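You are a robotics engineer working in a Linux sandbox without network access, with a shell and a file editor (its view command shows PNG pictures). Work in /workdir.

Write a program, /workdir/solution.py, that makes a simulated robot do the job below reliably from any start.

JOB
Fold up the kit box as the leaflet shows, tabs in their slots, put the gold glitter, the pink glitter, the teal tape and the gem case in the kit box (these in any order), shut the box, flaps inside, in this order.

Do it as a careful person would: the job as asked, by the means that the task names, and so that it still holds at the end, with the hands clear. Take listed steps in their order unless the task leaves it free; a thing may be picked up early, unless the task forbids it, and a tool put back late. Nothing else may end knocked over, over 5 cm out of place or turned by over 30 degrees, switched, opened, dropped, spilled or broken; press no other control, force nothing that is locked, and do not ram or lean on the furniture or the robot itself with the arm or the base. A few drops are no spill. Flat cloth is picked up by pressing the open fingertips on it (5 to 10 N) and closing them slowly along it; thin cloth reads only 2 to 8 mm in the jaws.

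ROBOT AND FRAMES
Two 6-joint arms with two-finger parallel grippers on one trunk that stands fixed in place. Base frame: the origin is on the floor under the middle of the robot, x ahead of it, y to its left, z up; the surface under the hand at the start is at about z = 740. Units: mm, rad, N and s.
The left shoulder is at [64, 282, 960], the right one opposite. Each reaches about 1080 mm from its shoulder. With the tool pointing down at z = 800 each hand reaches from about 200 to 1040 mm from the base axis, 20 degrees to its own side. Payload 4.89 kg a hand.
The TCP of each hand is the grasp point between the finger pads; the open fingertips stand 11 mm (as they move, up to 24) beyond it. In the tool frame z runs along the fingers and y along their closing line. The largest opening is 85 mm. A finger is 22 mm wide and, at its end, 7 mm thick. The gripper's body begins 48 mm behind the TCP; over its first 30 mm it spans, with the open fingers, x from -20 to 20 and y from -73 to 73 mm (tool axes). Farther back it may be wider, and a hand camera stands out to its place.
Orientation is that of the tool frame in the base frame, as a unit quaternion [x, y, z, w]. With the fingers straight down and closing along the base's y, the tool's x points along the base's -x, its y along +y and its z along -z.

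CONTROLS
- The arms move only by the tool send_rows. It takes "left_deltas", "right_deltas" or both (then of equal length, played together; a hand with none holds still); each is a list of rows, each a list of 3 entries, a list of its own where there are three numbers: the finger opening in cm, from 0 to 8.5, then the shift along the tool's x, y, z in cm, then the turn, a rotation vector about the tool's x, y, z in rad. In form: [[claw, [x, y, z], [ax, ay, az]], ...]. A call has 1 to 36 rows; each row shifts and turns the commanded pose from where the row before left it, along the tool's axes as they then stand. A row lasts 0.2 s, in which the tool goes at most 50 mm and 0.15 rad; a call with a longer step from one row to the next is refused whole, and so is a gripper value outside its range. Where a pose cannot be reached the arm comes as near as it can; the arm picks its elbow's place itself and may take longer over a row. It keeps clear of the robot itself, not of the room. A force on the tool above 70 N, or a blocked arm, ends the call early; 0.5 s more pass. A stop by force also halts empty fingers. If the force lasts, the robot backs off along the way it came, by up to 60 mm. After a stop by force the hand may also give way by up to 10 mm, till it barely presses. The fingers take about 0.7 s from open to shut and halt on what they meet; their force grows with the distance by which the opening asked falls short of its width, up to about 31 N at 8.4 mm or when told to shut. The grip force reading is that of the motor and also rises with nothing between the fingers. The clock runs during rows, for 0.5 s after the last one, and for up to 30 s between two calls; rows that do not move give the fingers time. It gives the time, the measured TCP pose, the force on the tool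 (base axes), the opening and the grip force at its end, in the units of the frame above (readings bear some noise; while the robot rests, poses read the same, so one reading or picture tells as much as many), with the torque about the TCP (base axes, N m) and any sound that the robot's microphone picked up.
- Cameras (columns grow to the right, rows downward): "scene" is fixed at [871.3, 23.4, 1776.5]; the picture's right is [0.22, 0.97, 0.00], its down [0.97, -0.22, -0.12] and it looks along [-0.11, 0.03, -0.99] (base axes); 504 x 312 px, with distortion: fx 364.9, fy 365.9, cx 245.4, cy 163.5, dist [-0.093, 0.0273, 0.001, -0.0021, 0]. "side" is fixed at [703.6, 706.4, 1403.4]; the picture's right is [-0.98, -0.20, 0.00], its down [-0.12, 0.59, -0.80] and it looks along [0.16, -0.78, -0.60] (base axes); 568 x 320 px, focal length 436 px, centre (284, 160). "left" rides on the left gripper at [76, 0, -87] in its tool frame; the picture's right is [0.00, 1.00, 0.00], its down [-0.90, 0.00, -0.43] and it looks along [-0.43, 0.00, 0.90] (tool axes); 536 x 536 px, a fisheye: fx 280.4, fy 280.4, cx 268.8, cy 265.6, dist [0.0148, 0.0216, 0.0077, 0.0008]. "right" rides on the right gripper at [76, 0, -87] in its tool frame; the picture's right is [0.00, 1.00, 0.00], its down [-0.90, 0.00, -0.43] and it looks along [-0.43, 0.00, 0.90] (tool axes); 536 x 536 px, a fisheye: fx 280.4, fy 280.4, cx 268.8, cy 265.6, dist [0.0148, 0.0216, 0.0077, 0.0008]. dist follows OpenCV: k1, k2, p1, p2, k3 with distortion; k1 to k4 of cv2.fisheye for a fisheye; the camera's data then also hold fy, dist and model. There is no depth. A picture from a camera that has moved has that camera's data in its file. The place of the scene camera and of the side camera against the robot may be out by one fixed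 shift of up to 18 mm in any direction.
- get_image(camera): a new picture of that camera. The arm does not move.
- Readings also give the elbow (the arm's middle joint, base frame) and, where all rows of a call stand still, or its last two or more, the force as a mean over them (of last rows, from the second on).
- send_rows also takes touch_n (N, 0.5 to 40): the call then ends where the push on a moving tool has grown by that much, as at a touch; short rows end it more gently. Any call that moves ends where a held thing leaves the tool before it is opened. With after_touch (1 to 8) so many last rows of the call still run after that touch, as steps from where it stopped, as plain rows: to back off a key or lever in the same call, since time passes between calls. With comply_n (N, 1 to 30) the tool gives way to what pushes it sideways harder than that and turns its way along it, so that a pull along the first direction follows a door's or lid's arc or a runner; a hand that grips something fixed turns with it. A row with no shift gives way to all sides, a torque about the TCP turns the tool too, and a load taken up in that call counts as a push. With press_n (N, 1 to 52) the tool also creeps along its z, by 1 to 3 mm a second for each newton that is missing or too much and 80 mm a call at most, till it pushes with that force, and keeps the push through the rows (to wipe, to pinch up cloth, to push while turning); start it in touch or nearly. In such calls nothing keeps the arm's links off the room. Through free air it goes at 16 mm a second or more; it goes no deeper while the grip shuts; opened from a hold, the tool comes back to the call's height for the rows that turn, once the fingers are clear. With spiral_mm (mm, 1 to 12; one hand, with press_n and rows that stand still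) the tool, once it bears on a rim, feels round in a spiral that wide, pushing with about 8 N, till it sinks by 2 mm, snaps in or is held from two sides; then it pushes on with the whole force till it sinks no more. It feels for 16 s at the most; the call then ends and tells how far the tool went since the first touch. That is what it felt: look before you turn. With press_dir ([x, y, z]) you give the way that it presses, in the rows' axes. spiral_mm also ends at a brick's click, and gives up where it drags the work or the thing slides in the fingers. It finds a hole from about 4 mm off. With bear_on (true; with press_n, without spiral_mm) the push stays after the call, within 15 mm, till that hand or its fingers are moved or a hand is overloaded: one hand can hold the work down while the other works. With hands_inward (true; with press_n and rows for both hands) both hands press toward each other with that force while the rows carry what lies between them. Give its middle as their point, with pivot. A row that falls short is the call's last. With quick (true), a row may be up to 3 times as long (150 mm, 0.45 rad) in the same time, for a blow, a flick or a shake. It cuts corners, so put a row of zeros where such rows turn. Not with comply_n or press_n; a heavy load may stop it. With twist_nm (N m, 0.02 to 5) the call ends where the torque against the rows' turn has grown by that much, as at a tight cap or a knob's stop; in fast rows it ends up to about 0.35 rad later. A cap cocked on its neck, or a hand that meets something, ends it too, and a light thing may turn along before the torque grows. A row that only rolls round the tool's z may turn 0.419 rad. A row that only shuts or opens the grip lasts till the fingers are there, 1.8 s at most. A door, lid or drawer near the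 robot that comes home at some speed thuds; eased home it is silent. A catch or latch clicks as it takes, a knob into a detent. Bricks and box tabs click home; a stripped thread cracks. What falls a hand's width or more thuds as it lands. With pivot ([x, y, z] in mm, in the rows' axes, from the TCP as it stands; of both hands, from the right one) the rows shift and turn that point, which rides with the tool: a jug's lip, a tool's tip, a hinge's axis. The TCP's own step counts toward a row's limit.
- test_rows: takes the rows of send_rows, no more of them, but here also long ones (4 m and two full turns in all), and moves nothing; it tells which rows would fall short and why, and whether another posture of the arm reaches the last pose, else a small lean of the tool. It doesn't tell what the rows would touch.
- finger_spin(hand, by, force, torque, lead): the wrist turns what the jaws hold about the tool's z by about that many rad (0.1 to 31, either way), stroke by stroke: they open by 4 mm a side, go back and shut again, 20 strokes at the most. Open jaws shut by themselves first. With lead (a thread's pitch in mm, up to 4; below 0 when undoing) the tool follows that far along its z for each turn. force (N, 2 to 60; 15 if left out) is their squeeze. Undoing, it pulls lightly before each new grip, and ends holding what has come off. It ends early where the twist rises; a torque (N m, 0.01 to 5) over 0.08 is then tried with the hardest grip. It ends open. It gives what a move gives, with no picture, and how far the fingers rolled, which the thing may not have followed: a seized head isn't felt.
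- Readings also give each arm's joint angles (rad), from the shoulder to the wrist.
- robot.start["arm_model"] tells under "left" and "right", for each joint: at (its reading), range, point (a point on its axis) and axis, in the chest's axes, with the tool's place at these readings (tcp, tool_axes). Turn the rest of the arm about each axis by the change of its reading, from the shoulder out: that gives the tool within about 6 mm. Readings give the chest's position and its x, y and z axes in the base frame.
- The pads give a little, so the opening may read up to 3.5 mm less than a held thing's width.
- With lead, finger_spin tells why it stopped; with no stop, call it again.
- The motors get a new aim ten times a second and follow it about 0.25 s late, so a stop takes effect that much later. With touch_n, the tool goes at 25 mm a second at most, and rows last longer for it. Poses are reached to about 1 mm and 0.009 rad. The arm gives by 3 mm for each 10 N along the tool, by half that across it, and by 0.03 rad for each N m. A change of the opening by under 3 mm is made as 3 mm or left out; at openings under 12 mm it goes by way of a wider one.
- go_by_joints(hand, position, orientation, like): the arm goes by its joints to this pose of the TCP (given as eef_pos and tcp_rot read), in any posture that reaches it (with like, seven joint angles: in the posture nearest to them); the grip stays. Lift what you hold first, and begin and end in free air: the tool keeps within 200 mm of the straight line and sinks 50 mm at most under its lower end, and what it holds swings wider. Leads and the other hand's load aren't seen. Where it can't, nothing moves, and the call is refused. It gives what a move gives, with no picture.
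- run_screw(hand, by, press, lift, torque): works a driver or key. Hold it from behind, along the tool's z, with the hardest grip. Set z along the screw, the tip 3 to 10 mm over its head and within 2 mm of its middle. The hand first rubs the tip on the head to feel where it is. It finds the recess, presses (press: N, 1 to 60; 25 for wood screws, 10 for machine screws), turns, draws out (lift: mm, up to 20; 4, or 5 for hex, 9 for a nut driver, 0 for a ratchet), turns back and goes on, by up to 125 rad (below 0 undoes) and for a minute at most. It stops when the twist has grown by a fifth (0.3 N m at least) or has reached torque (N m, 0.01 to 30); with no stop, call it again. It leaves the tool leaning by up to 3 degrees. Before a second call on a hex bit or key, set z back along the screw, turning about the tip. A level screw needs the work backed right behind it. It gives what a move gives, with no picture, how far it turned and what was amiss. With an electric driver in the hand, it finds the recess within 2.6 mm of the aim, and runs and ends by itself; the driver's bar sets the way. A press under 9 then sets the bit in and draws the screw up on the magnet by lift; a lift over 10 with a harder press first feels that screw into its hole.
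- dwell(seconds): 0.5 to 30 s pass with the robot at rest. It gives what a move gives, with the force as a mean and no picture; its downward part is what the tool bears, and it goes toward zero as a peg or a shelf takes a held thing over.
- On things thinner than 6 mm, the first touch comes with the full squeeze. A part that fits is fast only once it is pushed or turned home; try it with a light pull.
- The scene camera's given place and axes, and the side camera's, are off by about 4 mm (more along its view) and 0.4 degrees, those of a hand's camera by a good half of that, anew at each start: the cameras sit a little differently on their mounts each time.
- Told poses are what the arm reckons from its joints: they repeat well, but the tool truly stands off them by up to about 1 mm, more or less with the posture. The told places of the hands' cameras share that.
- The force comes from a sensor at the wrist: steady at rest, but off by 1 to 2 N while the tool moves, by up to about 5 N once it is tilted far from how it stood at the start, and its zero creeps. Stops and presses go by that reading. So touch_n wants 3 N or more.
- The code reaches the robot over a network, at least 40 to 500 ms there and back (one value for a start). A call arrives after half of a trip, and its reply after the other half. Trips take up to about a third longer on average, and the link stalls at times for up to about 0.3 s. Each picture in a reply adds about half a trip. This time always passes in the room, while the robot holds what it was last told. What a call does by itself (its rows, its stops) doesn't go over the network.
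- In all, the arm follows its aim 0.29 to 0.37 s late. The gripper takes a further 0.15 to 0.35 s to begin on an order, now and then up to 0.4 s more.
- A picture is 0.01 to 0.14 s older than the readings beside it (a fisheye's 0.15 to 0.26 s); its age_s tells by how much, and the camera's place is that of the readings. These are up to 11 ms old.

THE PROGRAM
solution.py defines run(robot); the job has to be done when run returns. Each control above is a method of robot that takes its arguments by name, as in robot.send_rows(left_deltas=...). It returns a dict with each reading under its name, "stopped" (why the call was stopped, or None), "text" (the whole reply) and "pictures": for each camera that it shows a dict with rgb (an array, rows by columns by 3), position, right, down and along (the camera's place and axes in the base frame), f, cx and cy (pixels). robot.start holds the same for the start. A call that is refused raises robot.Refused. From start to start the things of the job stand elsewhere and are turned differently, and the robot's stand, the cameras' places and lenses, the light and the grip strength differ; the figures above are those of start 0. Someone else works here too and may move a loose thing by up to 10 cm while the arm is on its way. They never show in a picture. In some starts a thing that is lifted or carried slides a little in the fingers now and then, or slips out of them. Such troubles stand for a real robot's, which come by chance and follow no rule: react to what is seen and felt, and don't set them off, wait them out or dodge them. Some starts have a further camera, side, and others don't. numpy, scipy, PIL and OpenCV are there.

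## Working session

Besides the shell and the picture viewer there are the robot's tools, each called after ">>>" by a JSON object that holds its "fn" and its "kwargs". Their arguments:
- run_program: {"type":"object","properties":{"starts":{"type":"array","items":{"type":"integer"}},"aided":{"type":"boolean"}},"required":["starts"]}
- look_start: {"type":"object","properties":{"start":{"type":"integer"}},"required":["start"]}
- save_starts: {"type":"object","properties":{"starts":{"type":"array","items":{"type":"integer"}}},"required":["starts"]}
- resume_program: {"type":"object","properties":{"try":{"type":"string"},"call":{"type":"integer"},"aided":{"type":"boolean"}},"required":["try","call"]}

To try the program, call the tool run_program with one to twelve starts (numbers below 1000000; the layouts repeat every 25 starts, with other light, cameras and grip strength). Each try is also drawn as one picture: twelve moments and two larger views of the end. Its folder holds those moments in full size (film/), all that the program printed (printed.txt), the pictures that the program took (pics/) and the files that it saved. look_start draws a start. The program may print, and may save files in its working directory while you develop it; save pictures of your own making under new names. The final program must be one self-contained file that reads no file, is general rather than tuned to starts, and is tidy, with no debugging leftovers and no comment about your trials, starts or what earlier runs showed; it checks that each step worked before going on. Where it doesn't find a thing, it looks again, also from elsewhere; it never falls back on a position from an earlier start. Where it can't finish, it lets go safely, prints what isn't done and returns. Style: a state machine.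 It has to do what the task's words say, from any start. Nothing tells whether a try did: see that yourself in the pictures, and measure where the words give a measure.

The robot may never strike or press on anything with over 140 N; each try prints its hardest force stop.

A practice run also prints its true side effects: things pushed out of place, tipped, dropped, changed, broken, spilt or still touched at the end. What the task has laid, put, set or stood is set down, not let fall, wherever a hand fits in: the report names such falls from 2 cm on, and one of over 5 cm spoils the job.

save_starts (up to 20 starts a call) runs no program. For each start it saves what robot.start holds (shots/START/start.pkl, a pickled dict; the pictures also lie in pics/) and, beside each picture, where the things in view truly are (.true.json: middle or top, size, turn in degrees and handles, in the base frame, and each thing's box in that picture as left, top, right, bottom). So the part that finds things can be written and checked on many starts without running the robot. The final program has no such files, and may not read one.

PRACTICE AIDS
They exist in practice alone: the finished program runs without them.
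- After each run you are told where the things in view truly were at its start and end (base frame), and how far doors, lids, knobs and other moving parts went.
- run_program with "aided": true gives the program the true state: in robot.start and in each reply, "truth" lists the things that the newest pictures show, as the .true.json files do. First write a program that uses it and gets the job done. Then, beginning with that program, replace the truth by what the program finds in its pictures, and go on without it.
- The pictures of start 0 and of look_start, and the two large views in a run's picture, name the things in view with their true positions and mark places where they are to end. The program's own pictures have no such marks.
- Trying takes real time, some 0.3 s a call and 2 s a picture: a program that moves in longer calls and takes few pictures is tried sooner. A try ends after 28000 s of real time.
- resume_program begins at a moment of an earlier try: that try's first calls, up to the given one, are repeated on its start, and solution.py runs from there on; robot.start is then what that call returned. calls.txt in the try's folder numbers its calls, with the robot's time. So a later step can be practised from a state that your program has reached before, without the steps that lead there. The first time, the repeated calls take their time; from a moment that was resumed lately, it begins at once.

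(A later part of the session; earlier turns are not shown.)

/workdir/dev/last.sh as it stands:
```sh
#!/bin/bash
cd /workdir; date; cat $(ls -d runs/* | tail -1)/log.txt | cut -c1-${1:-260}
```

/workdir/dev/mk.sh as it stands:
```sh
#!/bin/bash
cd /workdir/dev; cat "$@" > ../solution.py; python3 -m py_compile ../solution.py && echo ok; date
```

View /workdir/v/a.png

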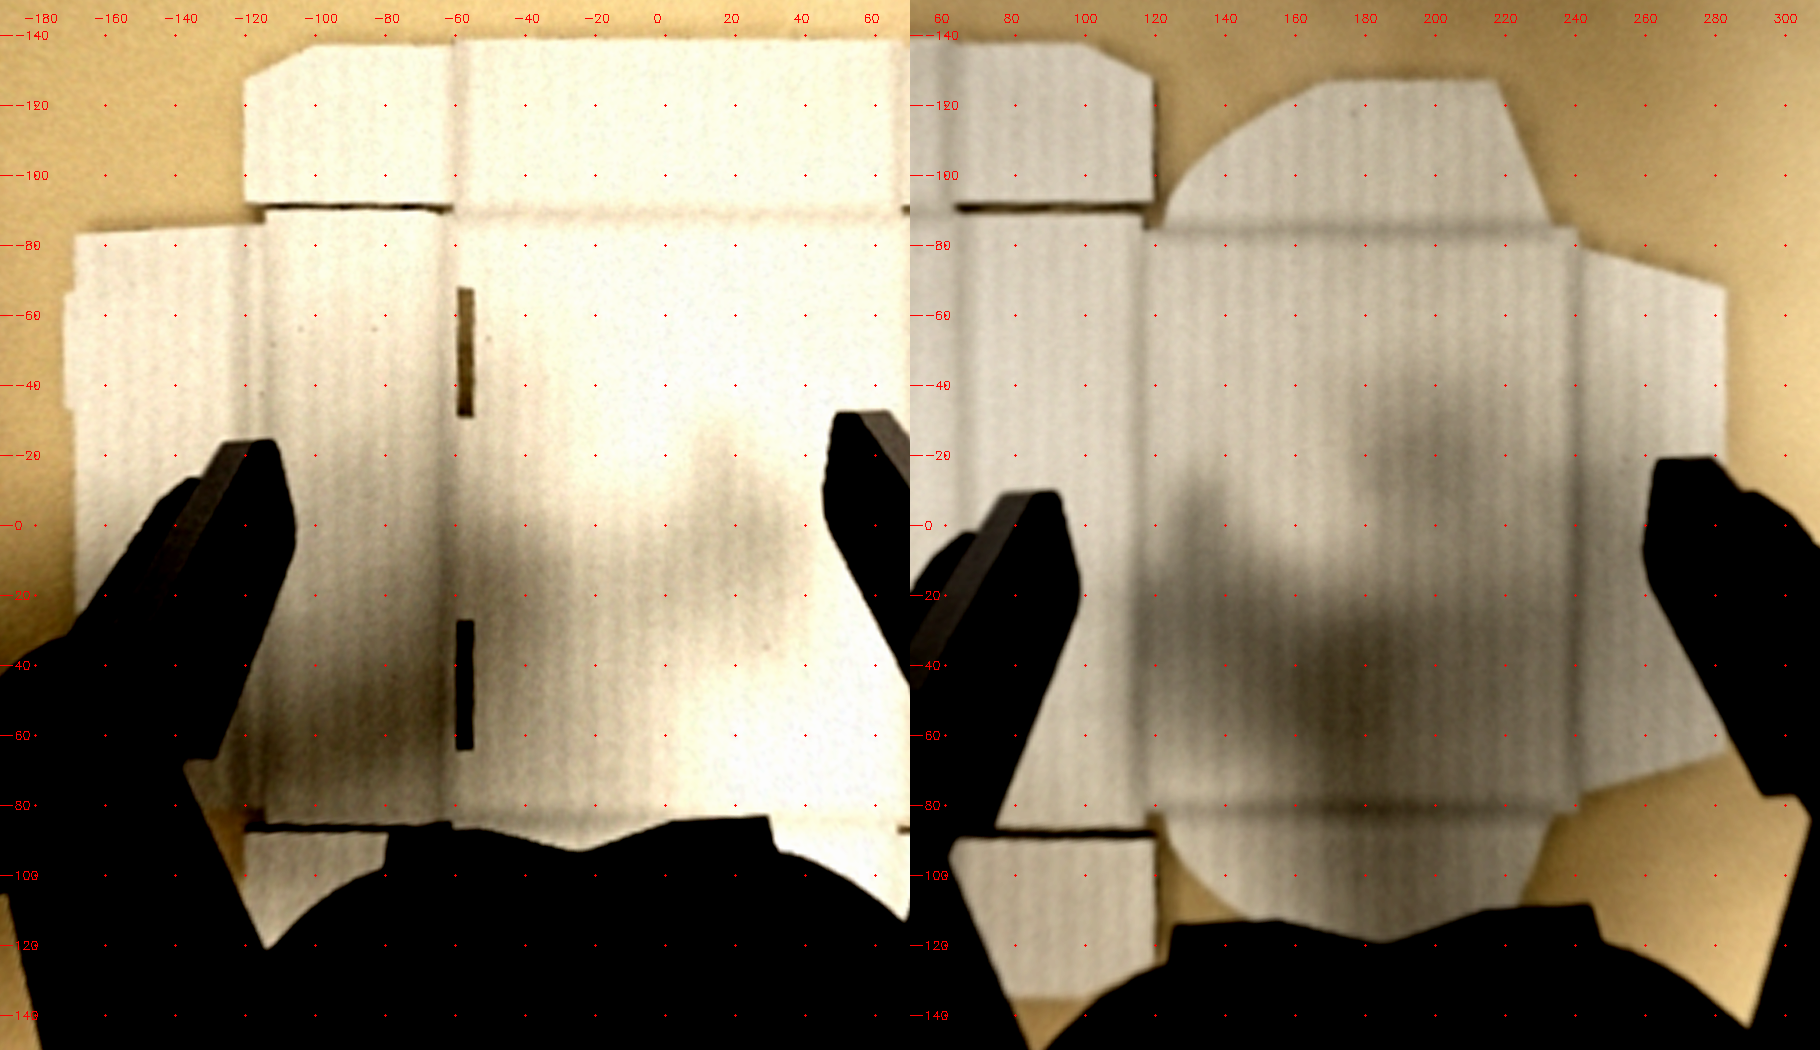

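```bash
cd /workdir/dev && cat > lib1.py <<'E'
import numpy as np
from scipy.spatial.transform import Rotation as Rot
np.set_printoptions(precision=1,suppress=True,linewidth=200)
def log(*a):
    with open('log.txt','a') as f: f.write(' '.join(str(x) for x in a)+'\n')
def unit(v):
    v=np.asarray(v,float); return v/np.linalg.norm(v)
def frame(z,x):
    z=unit(z); x=np.asarray(x,float); x=unit(x-z*(x@z)); return Rot.from_matrix(np.c_[x,np.cross(z,x),z])
def tip_len(w):
    return 11+np.sqrt(57.5**2-(37-(85.4-w)/2)**2)-44
def tilt(a,d):
    a=np.radians(a); d=unit(d); return np.array([d[0]*np.sin(a),d[1]*np.sin(a),-np.cos(a)])
def sind(a): return np.sin(np.radians(a))
def cosd(a): return np.cos(np.radians(a))
EX,EY,EZ=np.eye(3); D=-EZ
SH={'kit box left side':'LS','kit box right side':'RS','kit box left front ear':'LFE','kit box right front ear':'RFE','kit box left back ear':'LBE','kit box right back ear':'RBE','kit box front wall':'FW','kit box wall top':'WT','kit box inner wall':'IW','kit box back wall':'BW','kit box lid':'LID','kit box lid flap':'FL','kit box left lid wing':'LW','kit box right lid wing':'RW'}
class Box:
    def __init__(s,c,yaw):
        s.c=np.array([c[0],c[1],740.]); ey=np.array([-sind(yaw),cosd(yaw),0]); ex=np.array([cosd(yaw),sind(yaw),0])
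        s.F,s.L='right','left'
        if ex[0]<0: ex=-ex; s.F,s.L='left','right'
        s.M=np.c_[ex,ey,EZ]
    def at(s,tip,z=D,x=-EX,w=0):
        R=frame(s.M@z,s.M@x); return (s.c+s.M@np.asarray(tip,float)-R.apply([0,0,tip_len(w)]),R,w)
class Rig:
    def __init__(s,robot):
        s.robot=robot; s.last=robot.start; s.w={h:min(85.,robot.start[h+'_width']) for h in('left','right')}
        for h in s.w:
            if s.w[h]<12: s.w[h]=0
        s.n=0; s.cmd={h:s.pose(h) for h in s.w}; s.sounds=[]
        s.locate()
    def locate(s):
        T=s.truth(); b=T['kit box']
        yaw=b['yaw']
        for n in('kit box front wall','kit box wall top','kit box inner wall'):
            if n in T and abs(b['tilt'])<2: a=T[n]['axis']; yaw2=np.degrees(np.arctan2(-a[1],-a[0])); yaw=yaw+((yaw2-yaw+180)%360-180)/2; break
        s.box=Box(b['centre'],yaw); return s.box
    def pose(s,h):
        return np.array(s.last[h+'_eef_pos']),Rot.from_quat(s.last[h+'_tcp_rot'])
    def force(s,h): return s.box.M.T@np.array(s.last[h+'_contact_force'])
    def truth(s):
        return {t['name']:t for t in s.last.get('truth',[])}
    def tip(s,h):
        p,R=s.pose(h); return s.box.M.T@(p+R.apply([0,0,tip_len(min(85,s.last[h+'_width']))])-s.box.c)
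    def say(s,tag='',hands='FL'):
        T=s.truth(); b=T.get('kit box',{})
        def hd(k):
            h=getattr(s.box,k); q=s.tip(h); f=s.force(h); w=s.last[h+'_width']
            return f"{k}({q[0]:.1f},{q[1]:.1f},{q[2]:.1f}) f({f[0]:.1f},{f[1]:.1f},{f[2]:.1f})"+(f" w{w:.1f}" if w>.5 else '')
        c=s.box.M.T@(np.array(b.get('centre',s.box.c))-s.box.c)
        log(f"[{s.n}] {tag}",*[hd(k) for k in hands],f"| {c[0]:.0f},{c[1]:.0f},{c[2]:.0f} y{b.get('yaw',0):.0f}"+(f" t{b['tilt']}" if b.get('tilt') else ''),' '.join(f"{SH[n]}={t['now']:.0f}" for n,t in sorted(T.items()) if n in SH and abs(t['now'])>1.5), 'STOP' if s.last['stopped'] else '', s.sounds or '')
        s.sounds=[]
    def pic(s,*cs):
        for c in cs:
            s.n+=1; r=s.robot.get_image(camera=getattr(s.box,c) if c in 'FL' else c)
        return r
    def rows(s,**kw):
        s.n+=1
        s.last=r=s.robot.send_rows(**kw)
        s.sounds+=[l for l in r['text'].split('\n') if not l.startswith(('left','right','chest','time','stopped'))]
        if r['stopped'] and 'as much as was asked' not in r['stopped']: log('!!',r['stopped'])
        return r
    def move(s,paths,v=200,om=0.65,hold=0,**kw):
        k=max(len(p) for p in paths.values())
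        cur={h:(*s.cmd[h],s.w[h]) for h in paths}
        rows={h:[] for h in paths}
        for i in range(k):
            tg={h:paths[h][min(i,len(paths[h])-1)] for h in paths}
            n=max(int(max(np.linalg.norm(tg[h][0]-cur[h][0])/(v*.2),(cur[h][1].inv()*tg[h][1]).magnitude()/(om*.2)))+1 for h in paths)
            for h in paths:
                p0,R0,w0=cur[h]; p,R,w=tg[h]; rv=(R0.inv()*R).as_rotvec()
                for j in range(n):
                    Ri=R0*Rot.from_rotvec(rv*j/n)
                    rows[h].append([w/10,(Ri.inv().apply((p-p0)/n)/10).tolist(),(rv/n).tolist()])
                cur[h]=tg[h]; s.w[h]=w
        for h in paths: rows[h]+=[[s.w[h]/10,[0,0,0],[0,0,0]]]*hold
        N=len(next(iter(rows.values())))
        for a in range(0,N,36):
            r=s.rows(**{h+'_deltas':rows[h][a:a+36] for h in paths},**kw)
            if r['stopped']: break
        for h in paths: s.cmd[h]=s.pose(h) if r['stopped'] else cur[h][:2]
        return r
    def press(s,h,n,d=D,k=3,**kw):
        s.rows(**{h+'_deltas':[[s.w[h]/10,[0,0,0],[0,0,0]]]*k},press_n=n,press_dir=s.cmd[h][1].inv().apply(s.box.M@unit(d)).tolist(),**kw); s.cmd[h]=s.pose(h)
    def shift(s,h,d,w=None,**kw):
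        return s.move({h:[(s.cmd[h][0]+s.box.M@np.asarray(d,float),s.cmd[h][1],s.w[h] if w is None else w)]},**kw)
    def sync(s,h):
        e=s.pose(h)[0]-s.cmd[h][0]
        if np.linalg.norm(e)>1.0 or (s.pose(h)[1].inv()*s.cmd[h][1]).magnitude()>.012: s.cmd[h]=s.pose(h)
    def dwell(s,t=0.5):
        s.n+=1
        s.last=s.robot.dwell(seconds=t); return s.last

def pin(g,h,xy,toward,force=40,lean=30,via=None):
    """closed fingers press the card down; the hand leans toward `toward`"""
    b=g.box; z=tilt(lean,-toward); zt=3+11*sind(lean)
    g.move({h:[b.at([*xy,via],z,toward)]*bool(via)+[b.at([*xy,zt+3],z,toward)]},hold=1)
    g.press(h,force,k=5,bear_on=True)
def unpin(g,h,up=30):
    g.shift(h,[0,0,up],hold=1); g.sync(h)
def lift_edge(g,h,H,u,Lp,xdir,pre=10,top=30,high=90):
    """H: point on the crease, u: outward"""
    b=g.box; H=np.array([*H,0.]); 
    def at(r,z): return b.at(H+u*(r+11)+EZ*z,D,xdir)
    g.move({h:[at(Lp+8,high),at(Lp+8,5)]},hold=1); g.sync(h)
    g.move({h:[at(Lp+8,-4)]},v=8,touch_n=3); z0=g.tip(h)[2]+0.2
    g.move({h:[at(Lp+8,z0+1),at(Lp+1,z0+.5),at(Lp-pre,z0+.5)]},v=25); g.say('edge')
    g.move({h:[at(Lp*cosd(a)-pre*(1-a/250),z0+Lp*sind(a)+2) for a in np.linspace(0,top,6)[1:]]},v=25); g.say('lifted')
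    g.move({h:[at(Lp+9,z0+Lp*sind(top)),at(Lp+9,z0+1)]},v=100,hold=1); g.say('let go')
def sweep(g,h,H,u,Lp,xdir,a0,a1,r,wait=0,pre=4):
    b=g.box; H=np.array([*H,0.])
    def at(a):
        if a<90:
            m=np.interp(a,[a0,45,90],[Lp*sind(a0)-1,Lp-r-2,Lp-r-1.5]); p=np.interp(a,[a0,30,60],[pre,pre,0])
            return b.at(H+u*(Lp*cosd(a)+1.5*sind(a)+11-p)+EZ*(Lp*sind(a)-m),D,xdir)
        return b.at(H+u*(r*cosd(a)+1.5*sind(a)+11)+EZ*(1.5+r*sind(a)-1.5*cosd(a)),D,xdir)
    g.move({h:[at(a) for a in np.linspace(a0,a1,int((a1-a0)/9)+2)]},v=45,hold=1); g.say(f'swept {a1}')
    if wait: g.dwell(wait)
    return at
def fold_panel(g,h,H,u,Lp,xdir,a1,wait,pre=10,top=30,r=None):
    c0=g.tip(g.holder)
    lift_edge(g,h,H,u,Lp,xdir,pre,top)
    H=np.array(H)+(g.tip(g.holder)-c0)[:2]; g.drift=(g.tip(g.holder)-c0)[:2]
    at=sweep(g,h,H,u,Lp,xdir,top/3,a1,r or Lp-12,wait)
    g.move({h:[at(a) for a in np.linspace(a1,70,6)[1:]]},v=100)
    g.shift(h,u*15+EZ*65,hold=1); g.say('released')
def fold_ear(g,h,sx,sy,a1=150,wait=8,r=42,z=18):
    b=g.box; H=np.array([sx*86.5,sy*63.2,z])
    def at(a,gap=0):
        d=np.array([-sx*sind(a),sy*cosd(a),0]); n=np.array([sx*cosd(a),sy*sind(a),0])
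        corner=np.array([11*np.sign(n[0])*min(1,abs(n[0])*3),8*np.sign(n[1])*min(1,abs(n[1])*3),0])
        return H+d*r+n*(1.5+gap)+corner
    p=at(0,22)
    g.move({h:[b.at([p[0],p[1],85]),b.at(p)]},hold=1); g.sync(h)
    g.move({h:[b.at(at(a)) for a in np.linspace(0,60,7)]},v=50); g.say('ear 60')
    g.move({h:[b.at(at(a)) for a in np.linspace(60,a1,10)[1:]]},v=50,hold=1); g.say(f'ear {a1}')
    if wait: g.dwell(wait)
    g.move({h:[b.at(at(a)) for a in np.linspace(a1,65,6)[1:]]},v=100)
    g.shift(h,[0,0,67],hold=1); g.say('released')
E
cat > e4.py <<'E'
def run(robot):
    g=Rig(robot); b=g.box; F,L=b.F,b.L; g.holder=L
    for sx in(-1,1):
        b=g.locate()
        pin(g,L,(-sx*18,15),EY,via=80 if sx<0 else 35); g.say('pin'); b=g.locate()
        fold_panel(g,F,(sx*86.5,-5),sx*EX,50,-EX,147,10)
        unpin(g,L); g.say('unpin')
    b=g.locate()
    pin(g,L,(0,45),EY,force=25,via=35); g.say('pin'); b=g.locate()
    g.pic('side')
    for sx in(-1,1):
        fold_ear(g,F,sx,-1)
    g.pic('side','F')
E
./mk.sh lib1.py e4.py
```

```text
ok
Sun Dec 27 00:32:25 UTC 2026
```

>>> {"fn": "run_program", "kwargs": {"starts": [0], "aided": true}}

```text
start 0: the program ran to its end; ended at 112 s after 41 calls; force stops 0; side effects: kb box is still touched; picture: runs/013_start0/film.png
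truly, at the start (base frame, mm): kit box middle [772.0, -138.0, 741.0], turned -3.0 degrees; gold glitter middle [981.0, 127.0, 758.0], turned -88.0 degrees; kit box inside top [772.0, -136.0, 743.0], turned -3.0 degrees; pink glitter middle [986.0, -23.0, 758.0], turned -88.0 degrees; teal tape middle [983.0, 52.0, 757.0], turned -88.0 degrees; gem case middle [988.0, -103.0, 757.0], turned -88.0 degrees; kit box left front ear middle [656.0, -225.0, 741.0], turned to -0.0 degrees (shut 90.0, open 0.0); kit box inner wall middle [764.0, -286.0, 741.0], turned to -0.0 degrees (shut 90.0, open 0.0); kit box wall top middle [766.0, -258.0, 741.0], turned to -0.0 degrees (shut 90.0, open 0.0); kit box front wall middle [767.0, -230.0, 741.0], turned to -0.0 degrees (shut 90.0, open 0.0); kit box left side middle [660.0, -132.0, 741.0], turned to -0.0 degrees (shut 90.0, open 0.0); kit box right front ear middle [879.0, -236.0, 741.0], turned to -0.0 degrees (shut 90.0, open 0.0); kit box left back ear middle [665.0, -41.0, 741.0], turned to 0.0 degrees (shut 90.0, open 0.0); kit box back wall middle [777.0, -46.0, 741.0], turned to -0.0 degrees (shut 90.0, open 0.0); kit box lid flap middle [785.0, 122.0, 741.0], turned to 0.0 degrees (shut 90.0, open 0.0); kit box right side middle [883.0, -144.0, 741.0], turned to -0.0 degrees (shut 90.0, open 0.0)
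truly, at the end (base frame, mm): kit box middle [779.0, -140.0, 741.0], turned -4.0 degrees; gold glitter middle [981.0, 127.0, 758.0], turned -88.0 degrees; kit box inside top [779.0, -138.0, 743.0], turned -4.0 degrees; pink glitter middle [986.0, -23.0, 758.0], turned -88.0 degrees; teal tape middle [983.0, 52.0, 757.0], turned -88.0 degrees; gem case middle [988.0, -103.0, 757.0], turned -88.0 degrees; kit box back wall middle [785.0, -48.0, 741.0], turned to 0.2 degrees (shut 90.0, open 0.0); kit box right front ear middle [836.0, -209.0, 771.0], turned to 85.4 degrees (shut 90.0, open 0.0); kit box left back ear middle [694.0, -43.0, 766.0], turned to -0.4 degrees (shut 90.0, open 0.0); kit box right back ear middle [877.0, -54.0, 766.0], turned to -5.1 degrees (shut 90.0, open 0.0); kit box left side middle [688.0, -134.0, 766.0], turned to 80.7 degrees (shut 90.0, open 0.0); kit box right side middle [869.0, -145.0, 766.0], turned to 81.3 degrees (shut 90.0, open 0.0); kit box front wall middle [773.0, -231.0, 742.0], turned to -0.0 degrees (shut 90.0, open 0.0); kit box lid middle [790.0, 38.0, 742.0], turned to -0.1 degrees (shut 90.0, open 0.0); kit box wall top middle [771.0, -260.0, 742.0], turned to -0.0 degrees (shut 90.0, open 0.0); kit box inner wall middle [770.0, -288.0, 742.0], turned to -0.0 degrees (shut 90.0, open 0.0)
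truly, parts that move: kit box left front ear turns from 90 (shut) to 0 (open) degrees: -0 at the start, -11.6 to 147.7 on the way, 87.6 at the end; kit box inner wall turns from 90 (shut) to 0 (open) degrees: -0 at the start, -0 to -0 on the way, -0 at the end; kit box wall top turns from 90 (shut) to 0 (open) degrees: -0 at the start, -0 to -0 on the way, -0 at the end; kit box front wall turns from 90 (shut) to 0 (open) degrees: -0 at the start, -0 to -0 on the way, -0 at the end; kit box left side turns from 90 (shut) to 0 (open) degrees: -0 at the start, -0 to 140.1 on the way, 80.7 at the end; kit box right front ear turns from 90 (shut) to 0 (open) degrees: -0 at the start, -17.1 to 144.7 on the way, 85.4 at the end; kit box left back ear turns from 90 (shut) to 0 (open) degrees: 0 at the start, -11.5 to 0.1 on the way, -0.4 at the end; kit box back wall turns from 90 (shut) to 0 (open) degrees: -0 at the start, -0 to 0.2 on the way, 0.2 at the end
```

```bash
/workdir/dev/last.sh
```

```text
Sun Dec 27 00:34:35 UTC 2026
[2] pin F(-129.6,-166.1,242.4) f(0.4,0.5,0.2) w85.3 L(17.7,15.1,7.6) f(-12.1,2.4,38.1) | 0,0,1 y-3   
[5] edge F(-143.5,-5.7,0.5) f(-15.7,-0.6,4.8) L(21.1,14.7,7.4) f(-0.8,-1.2,38.2) | 4,0,1 y-3   
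[6] lifted F(-131.8,-5.2,27.4) f(-0.2,-0.0,-0.1) L(21.5,14.7,7.5) f(-0.9,-1.0,39.0) | 4,0,1 y-3   
[7] let go F(-156.1,-5.2,1.1) f(0.2,-0.1,0.4) L(21.5,14.8,7.5) f(-0.8,-1.6,38.3) | 4,0,1 y-3   
[8] swept 147 F(-64.1,-5.6,26.4) f(-5.1,-1.7,6.8) L(23.1,15.1,7.6) f(3.1,-0.5,39.2) | 6,0,1 y-3 LBE=-9 LFE=-9 LS=139  
[11] released F(-127.3,-5.3,101.6) f(0.2,0.1,0.4) L(23.1,15.1,7.6) f(2.8,0.0,39.4) | 6,0,1 y-3 LS=83  
[12] unpin F(-126.8,-5.0,101.0) f(0.4,0.4,0.2) L(17.5,14.6,13.0) f(0.1,-1.3,0.5) | 5,0,1 y-3 LS=83  
[14] pin F(-132.4,-5.5,101.8) f(0.5,0.2,0.0) L(-17.5,15.1,7.5) f(-10.4,2.8,37.9) | 0,0,1 y-3 LS=83  
[17] edge F(146.8,-7.5,4.5) f(27.6,0.1,0.4) L(-18.2,14.5,7.3) f(-13.8,1.8,41.4) | -1,-1,1 y-3 LS=83 RS=5  
[18] lifted F(136.4,-7.5,31.3) f(12.0,-2.7,4.3) L(-18.4,14.5,7.3) f(-13.1,1.3,40.3) | -1,-1,1 y-3 LS=83 RS=39  
[19] let go F(155.5,-5.9,0.7) f(0.1,0.1,0.0) L(-18.1,14.4,7.3) f(-12.1,0.8,40.1) | -1,-1,1 y-3 LS=83 RS=14  
[20] swept 147 F(68.2,-6.5,27.5) f(8.3,1.2,5.2) L(-17.8,14.3,7.3) f(-10.9,0.4,40.2) | 0,-1,1 y-3 LS=83 RBE=-11 RFE=-11 RS=140  
[23] released F(130.1,-6.2,101.6) f(0.8,0.0,-0.5) L(-17.2,14.2,7.3) f(-9.5,-0.2,40.2) | 0,-2,1 y-3 LS=83 RBE=-5 RFE=-5 RS=84  
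[24] unpin F(130.8,-6.3,100.5) f(0.1,0.3,0.1) L(-17.9,15.1,16.4) f(0.1,-0.6,0.7) | 0,-1,1 y-3 LS=83 RBE=-5 RFE=-5 RS=84  
[26] pin F(130.4,-4.9,101.1) f(-0.1,0.3,0.0) L(0.0,44.6,7.7) f(-6.6,0.5,24.5) | 0,0,1 y-3 LS=83 RBE=-5 RFE=-5 RS=84  
[29] ear 60 F(-62.1,-93.5,17.3) f(0.2,-1.0,0.1) L(0.8,44.5,7.5) f(-5.4,-0.0,25.0) | 1,-1,1 y-3 LFE=62 LS=91 RBE=-5 RS=84  
[30] ear 150 F(-53.1,-35.5,18.6) f(0.7,-0.2,-0.1) L(0.9,44.4,7.5) f(-4.7,0.1,25.3) | 1,-1,1 y-3 LFE=147 LS=81 RBE=-5 RS=84  
[33] released F(-60.3,-90.7,84.7) f(0.2,0.2,-0.6) L(1.2,44.5,7.5) f(-3.9,-0.0,25.0) | 2,-1,1 y-3 LFE=88 LS=81 RBE=-5 RS=84  
[35] ear 60 F(62.7,-94.3,17.6) f(1.0,-0.6,-0.3) L(1.3,44.4,7.5) f(-3.9,-0.5,24.9) | 2,-1,1 y-3 LS=81 RBE=-5 RFE=63 RS=92  
[36] ear 150 F(53.6,-36.1,18.2) f(0.2,-0.5,0.0) L(1.6,44.3,7.4) f(-3.3,-0.4,24.8) | 2,-1,1 y-4 LFE=88 LS=81 RBE=-5 RFE=145 RS=83  
[39] released F(60.5,-90.6,84.7) f(0.4,-0.4,-0.2) L(1.8,44.3,7.4) f(-2.6,-0.8,24.9) | 2,-1,1 y-4 LS=81 RBE=-5 RFE=85 RS=81  
```

```bash
cd /workdir; ls runs/013_start0/pics/*.png | tail -4; python3 -c "
from PIL import Image
import glob,numpy as np
def boost(im): return Image.fromarray((255*(np.array(im.convert('RGB'))/255.)**0.5).astype('uint8'))
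W=Image.new('RGB',(1500,1000))
im=boost(Image.open('runs/003_start0/pics/010_right.png')).crop((110,290,210,390)).resize((500,500),Image.LANCZOS); W.paste(im,(0,0))
fs=sorted(glob.glob('runs/013_start0/pics/*_right.png'))
im=boost(Image.open(fs[-1])).crop((218,275,318,375)).resize((500,500),Image.LANCZOS); W.paste(im,(500,0))
W.paste(Image.open(fs[-1]).resize((500,500)),(1000,0))
fs=sorted(glob.glob('runs/013_start0/pics/*_side.png'))
W.paste(Image.open(fs[-1]).crop((200,70,450,237)).resize((750,500),Image.LANCZOS),(0,500))
W.paste(boost(Image.open('runs/011_start0/pics/'+sorted(__import__('os').listdir('runs/011_start0/pics'))[-1])).crop((250,100,400,200)).resize((750,500),Image.LANCZOS),(750,500))
W.save('v/a.png')
"
```

```text
runs/013_start0/pics/000_side.png
runs/013_start0/pics/036_side.png
runs/013_start0/pics/054_side.png
runs/013_start0/pics/055_right.png
```

View /workdir/v/a.png

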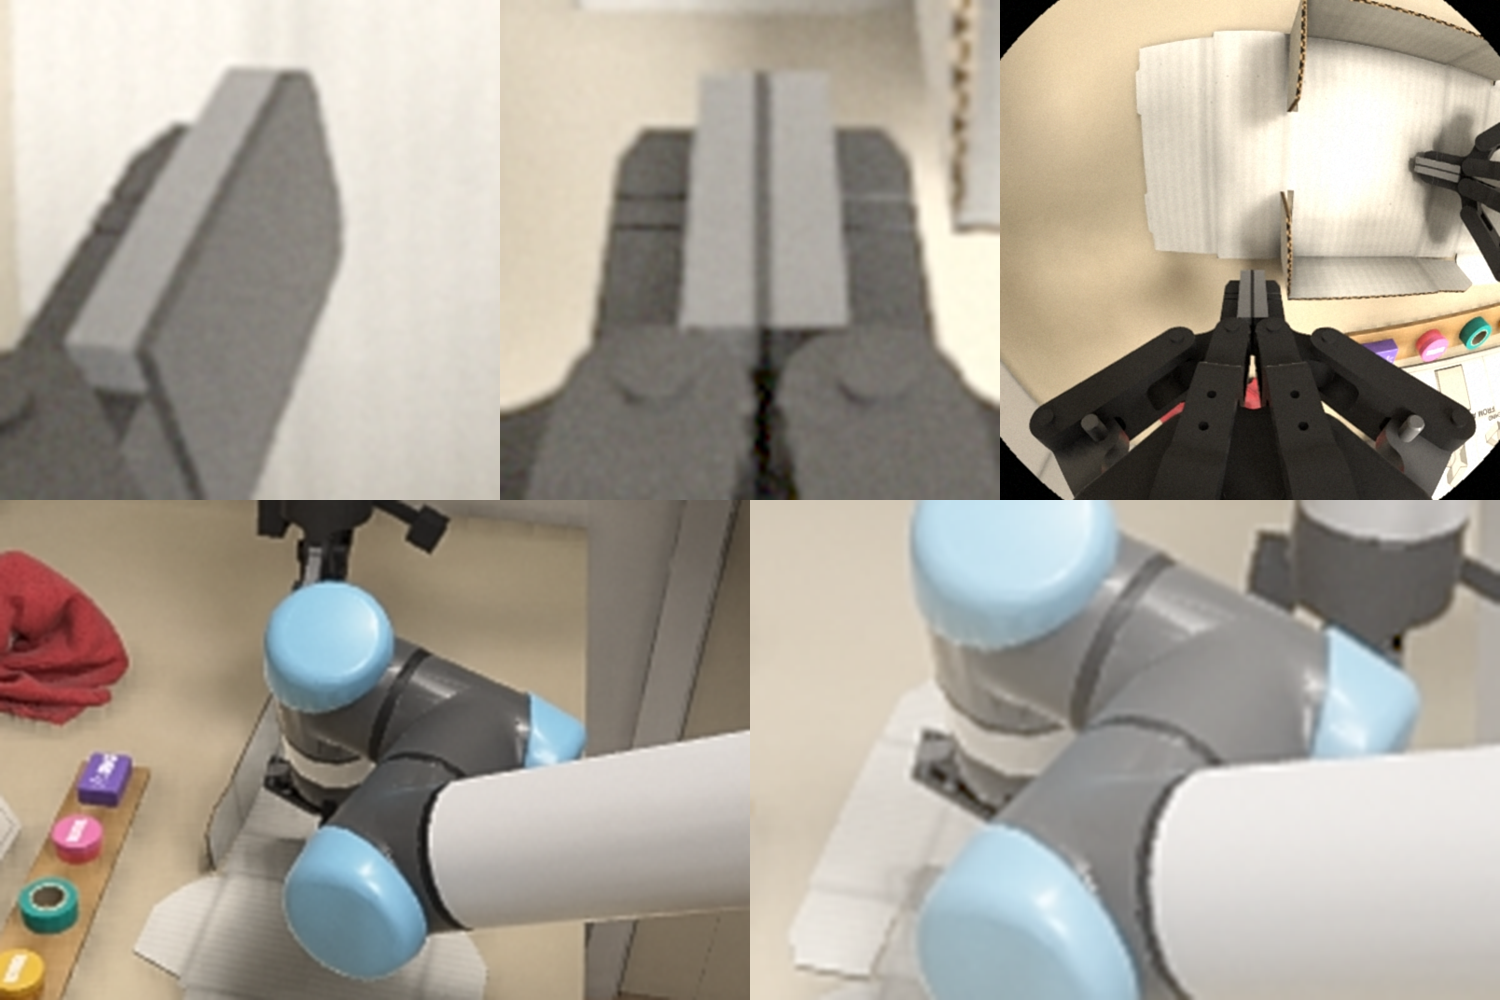

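```bash
cd /workdir; ls; ls dev; cat dev/lib1.py; cat dev/e4.py; cat dev/mk.sh dev/last.sh
```

```text
__pycache__
dev
pics
runs
shots
solution.py
start0
v
cam.py
e1.py
e2.py
e3.py
e4.py
last.sh
lib0.py
lib1.py
mk.sh
import numpy as np
from scipy.spatial.transform import Rotation as Rot
np.set_printoptions(precision=1,suppress=True,linewidth=200)
def log(*a):
    with open('log.txt','a') as f: f.write(' '.join(str(x) for x in a)+'\n')
def unit(v):
    v=np.asarray(v,float); return v/np.linalg.norm(v)
def frame(z,x):
    z=unit(z); x=np.asarray(x,float); x=unit(x-z*(x@z)); return Rot.from_matrix(np.c_[x,np.cross(z,x),z])
def tip_len(w):
    return 11+np.sqrt(57.5**2-(37-(85.4-w)/2)**2)-44
def tilt(a,d):
    a=np.radians(a); d=unit(d); return np.array([d[0]*np.sin(a),d[1]*np.sin(a),-np.cos(a)])
def sind(a): return np.sin(np.radians(a))
def cosd(a): return np.cos(np.radians(a))
EX,EY,EZ=np.eye(3); D=-EZ
SH={'kit box left side':'LS','kit box right side':'RS','kit box left front ear':'LFE','kit box right front ear':'RFE','kit box left back ear':'LBE','kit box right back ear':'RBE','kit box front wall':'FW','kit box wall top':'WT','kit box inner wall':'IW','kit box back wall':'BW','kit box lid':'LID','kit box lid flap':'FL','kit box left lid wing':'LW','kit box right lid wing':'RW'}
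class Box:
    def __init__(s,c,yaw):
        s.c=np.array([c[0],c[1],740.]); ey=np.array([-sind(yaw),cosd(yaw),0]); ex=np.array([cosd(yaw),sind(yaw),0])
        s.F,s.L='right','left'
        if ex[0]<0: ex=-ex; s.F,s.L='left','right'
        s.M=np.c_[ex,ey,EZ]
    def at(s,tip,z=D,x=-EX,w=0):
        R=frame(s.M@z,s.M@x); return (s.c+s.M@np.asarray(tip,float)-R.apply([0,0,tip_len(w)]),R,w)
class Rig:
    def __init__(s,robot):
        s.robot=robot; s.last=robot.start; s.w={h:min(85.,robot.start[h+'_width']) for h in('left','right')}
        for h in s.w:
            if s.w[h]<12: s.w[h]=0
        s.n=0; s.cmd={h:s.pose(h) for h in s.w}; s.sounds=[]
        s.locate()
    def locate(s):
        T=s.truth(); b=T['kit box']
        yaw=b['yaw']
        for n in('kit box front wall','kit box wall top','kit box inner wall'):
            if n in T and abs(b['tilt'])<2: a=T[n]['axis']; yaw2=np.degrees(np.arctan2(-a[1],-a[0])); yaw=yaw+((yaw2-yaw+180)%360-180)/2; break
        s.box=Box(b['centre'],yaw); return s.box
    def pose(s,h):
        return np.array(s.last[h+'_eef_pos']),Rot.from_quat(s.last[h+'_tcp_rot'])
    def force(s,h): return s.box.M.T@np.array(s.last[h+'_contact_force'])
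    def truth(s):
        return {t['name']:t for t in s.last.get('truth',[])}
    def tip(s,h):
        p,R=s.pose(h); return s.box.M.T@(p+R.apply([0,0,tip_len(min(85,s.last[h+'_width']))])-s.box.c)
    def say(s,tag='',hands='FL'):
        T=s.truth(); b=T.get('kit box',{})
        def hd(k):
            h=getattr(s.box,k); q=s.tip(h); f=s.force(h); w=s.last[h+'_width']
            return f"{k}({q[0]:.1f},{q[1]:.1f},{q[2]:.1f}) f({f[0]:.1f},{f[1]:.1f},{f[2]:.1f})"+(f" w{w:.1f}" if w>.5 else '')
        c=s.box.M.T@(np.array(b.get('centre',s.box.c))-s.box.c)
        log(f"[{s.n}] {tag}",*[hd(k) for k in hands],f"| {c[0]:.0f},{c[1]:.0f},{c[2]:.0f} y{b.get('yaw',0):.0f}"+(f" t{b['tilt']}" if b.get('tilt') else ''),' '.join(f"{SH[n]}={t['now']:.0f}" for n,t in sorted(T.items()) if n in SH and abs(t['now'])>1.5), 'STOP' if s.last['stopped'] else '', s.sounds or '')
        s.sounds=[]
    def pic(s,*cs):
        for c in cs:
            s.n+=1; r=s.robot.get_image(camera=getattr(s.box,c) if c in 'FL' else c)
        return r
    def rows(s,**kw):
        s.n+=1
        s.last=r=s.robot.send_rows(**kw)
        s.sounds+=[l for l in r['text'].split('\n') if not l.startswith(('left','right','chest','time','stopped'))]
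        if r['stopped'] and 'as much as was asked' not in r['stopped']: log('!!',r['stopped'])
        return r
    def move(s,paths,v=200,om=0.65,hold=0,**kw):
        k=max(len(p) for p in paths.values())
        cur={h:(*s.cmd[h],s.w[h]) for h in paths}
        rows={h:[] for h in paths}
        for i in range(k):
            tg={h:paths[h][min(i,len(paths[h])-1)] for h in paths}
            n=max(int(max(np.linalg.norm(tg[h][0]-cur[h][0])/(v*.2),(cur[h][1].inv()*tg[h][1]).magnitude()/(om*.2)))+1 for h in paths)
            for h in paths:
                p0,R0,w0=cur[h]; p,R,w=tg[h]; rv=(R0.inv()*R).as_rotvec()
                for j in range(n):
                    Ri=R0*Rot.from_rotvec(rv*j/n)
                    rows[h].append([w/10,(Ri.inv().apply((p-p0)/n)/10).tolist(),(rv/n).tolist()])
                cur[h]=tg[h]; s.w[h]=w
        for h in paths: rows[h]+=[[s.w[h]/10,[0,0,0],[0,0,0]]]*hold
        N=len(next(iter(rows.values())))
        for a in range(0,N,36):
            r=s.rows(**{h+'_deltas':rows[h][a:a+36] for h in paths},**kw)
            if r['stopped']: break
        for h in paths: s.cmd[h]=s.pose(h) if r['stopped'] else cur[h][:2]
        return r
    def press(s,h,n,d=D,k=3,**kw):
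        s.rows(**{h+'_deltas':[[s.w[h]/10,[0,0,0],[0,0,0]]]*k},press_n=n,press_dir=s.cmd[h][1].inv().apply(s.box.M@unit(d)).tolist(),**kw); s.cmd[h]=s.pose(h)
    def shift(s,h,d,w=None,**kw):
        return s.move({h:[(s.cmd[h][0]+s.box.M@np.asarray(d,float),s.cmd[h][1],s.w[h] if w is None else w)]},**kw)
    def sync(s,h):
        e=s.pose(h)[0]-s.cmd[h][0]
        if np.linalg.norm(e)>1.0 or (s.pose(h)[1].inv()*s.cmd[h][1]).magnitude()>.012: s.cmd[h]=s.pose(h)
    def dwell(s,t=0.5):
        s.n+=1
        s.last=s.robot.dwell(seconds=t); return s.last

def pin(g,h,xy,toward,force=40,lean=30,via=None):
    """closed fingers press the card down; the hand leans toward `toward`"""
    b=g.box; z=tilt(lean,-toward); zt=3+11*sind(lean)
    g.move({h:[b.at([*xy,via],z,toward)]*bool(via)+[b.at([*xy,zt+3],z,toward)]},hold=1)
    g.press(h,force,k=5,bear_on=True)
def unpin(g,h,up=30):
    g.shift(h,[0,0,up],hold=1); g.sync(h)
def lift_edge(g,h,H,u,Lp,xdir,pre=10,top=30,high=90):
    """H: point on the crease, u: outward"""
    b=g.box; H=np.array([*H,0.]); 
    def at(r,z): return b.at(H+u*(r+11)+EZ*z,D,xdir)
    g.move({h:[at(Lp+8,high),at(Lp+8,5)]},hold=1); g.sync(h)
    g.move({h:[at(Lp+8,-4)]},v=8,touch_n=3); z0=g.tip(h)[2]+0.2
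    g.move({h:[at(Lp+8,z0+1),at(Lp+1,z0+.5),at(Lp-pre,z0+.5)]},v=25); g.say('edge')
    g.move({h:[at(Lp*cosd(a)-pre*(1-a/250),z0+Lp*sind(a)+2) for a in np.linspace(0,top,6)[1:]]},v=25); g.say('lifted')
    g.move({h:[at(Lp+9,z0+Lp*sind(top)),at(Lp+9,z0+1)]},v=100,hold=1); g.say('let go')
def sweep(g,h,H,u,Lp,xdir,a0,a1,r,wait=0,pre=4):
    b=g.box; H=np.array([*H,0.])
    def at(a):
        if a<90:
            m=np.interp(a,[a0,45,90],[Lp*sind(a0)-1,Lp-r-2,Lp-r-1.5]); p=np.interp(a,[a0,30,60],[pre,pre,0])
            return b.at(H+u*(Lp*cosd(a)+1.5*sind(a)+11-p)+EZ*(Lp*sind(a)-m),D,xdir)
        return b.at(H+u*(r*cosd(a)+1.5*sind(a)+11)+EZ*(1.5+r*sind(a)-1.5*cosd(a)),D,xdir)
    g.move({h:[at(a) for a in np.linspace(a0,a1,int((a1-a0)/9)+2)]},v=45,hold=1); g.say(f'swept {a1}')
    if wait: g.dwell(wait)
    return at
def fold_panel(g,h,H,u,Lp,xdir,a1,wait,pre=10,top=30,r=None):
    c0=g.tip(g.holder)
    lift_edge(g,h,H,u,Lp,xdir,pre,top)
    H=np.array(H)+(g.tip(g.holder)-c0)[:2]; g.drift=(g.tip(g.holder)-c0)[:2]
    at=sweep(g,h,H,u,Lp,xdir,top/3,a1,r or Lp-12,wait)
    g.move({h:[at(a) for a in np.linspace(a1,70,6)[1:]]},v=100)
    g.shift(h,u*15+EZ*65,hold=1); g.say('released')
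def fold_ear(g,h,sx,sy,a1=150,wait=8,r=42,z=18):
    b=g.box; H=np.array([sx*86.5,sy*63.2,z])
    def at(a,gap=0):
        d=np.array([-sx*sind(a),sy*cosd(a),0]); n=np.array([sx*cosd(a),sy*sind(a),0])
        corner=np.array([11*np.sign(n[0])*min(1,abs(n[0])*3),8*np.sign(n[1])*min(1,abs(n[1])*3),0])
        return H+d*r+n*(1.5+gap)+corner
    p=at(0,22)
    g.move({h:[b.at([p[0],p[1],85]),b.at(p)]},hold=1); g.sync(h)
    g.move({h:[b.at(at(a)) for a in np.linspace(0,60,7)]},v=50); g.say('ear 60')
    g.move({h:[b.at(at(a)) for a in np.linspace(60,a1,10)[1:]]},v=50,hold=1); g.say(f'ear {a1}')
    if wait: g.dwell(wait)
    g.move({h:[b.at(at(a)) for a in np.linspace(a1,65,6)[1:]]},v=100)
    g.shift(h,[0,0,67],hold=1); g.say('released')
def run(robot):
    g=Rig(robot); b=g.box; F,L=b.F,b.L; g.holder=L
    for sx in(-1,1):
        b=g.locate()
        pin(g,L,(-sx*18,15),EY,via=80 if sx<0 else 35); g.say('pin'); b=g.locate()
        fold_panel(g,F,(sx*86.5,-5),sx*EX,50,-EX,147,10)
        unpin(g,L); g.say('unpin')
    b=g.locate()
    pin(g,L,(0,45),EY,force=25,via=35); g.say('pin'); b=g.locate()
    g.pic('side')
    for sx in(-1,1):
        fold_ear(g,F,sx,-1)
    g.pic('side','F')
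#!/bin/bash
cd /workdir/dev; cat "$@" > ../solution.py; python3 -m py_compile ../solution.py && echo ok; date
#!/bin/bash
cd /workdir; date; cat $(ls -d runs/* | tail -1)/log.txt | cut -c1-${1:-260}
```

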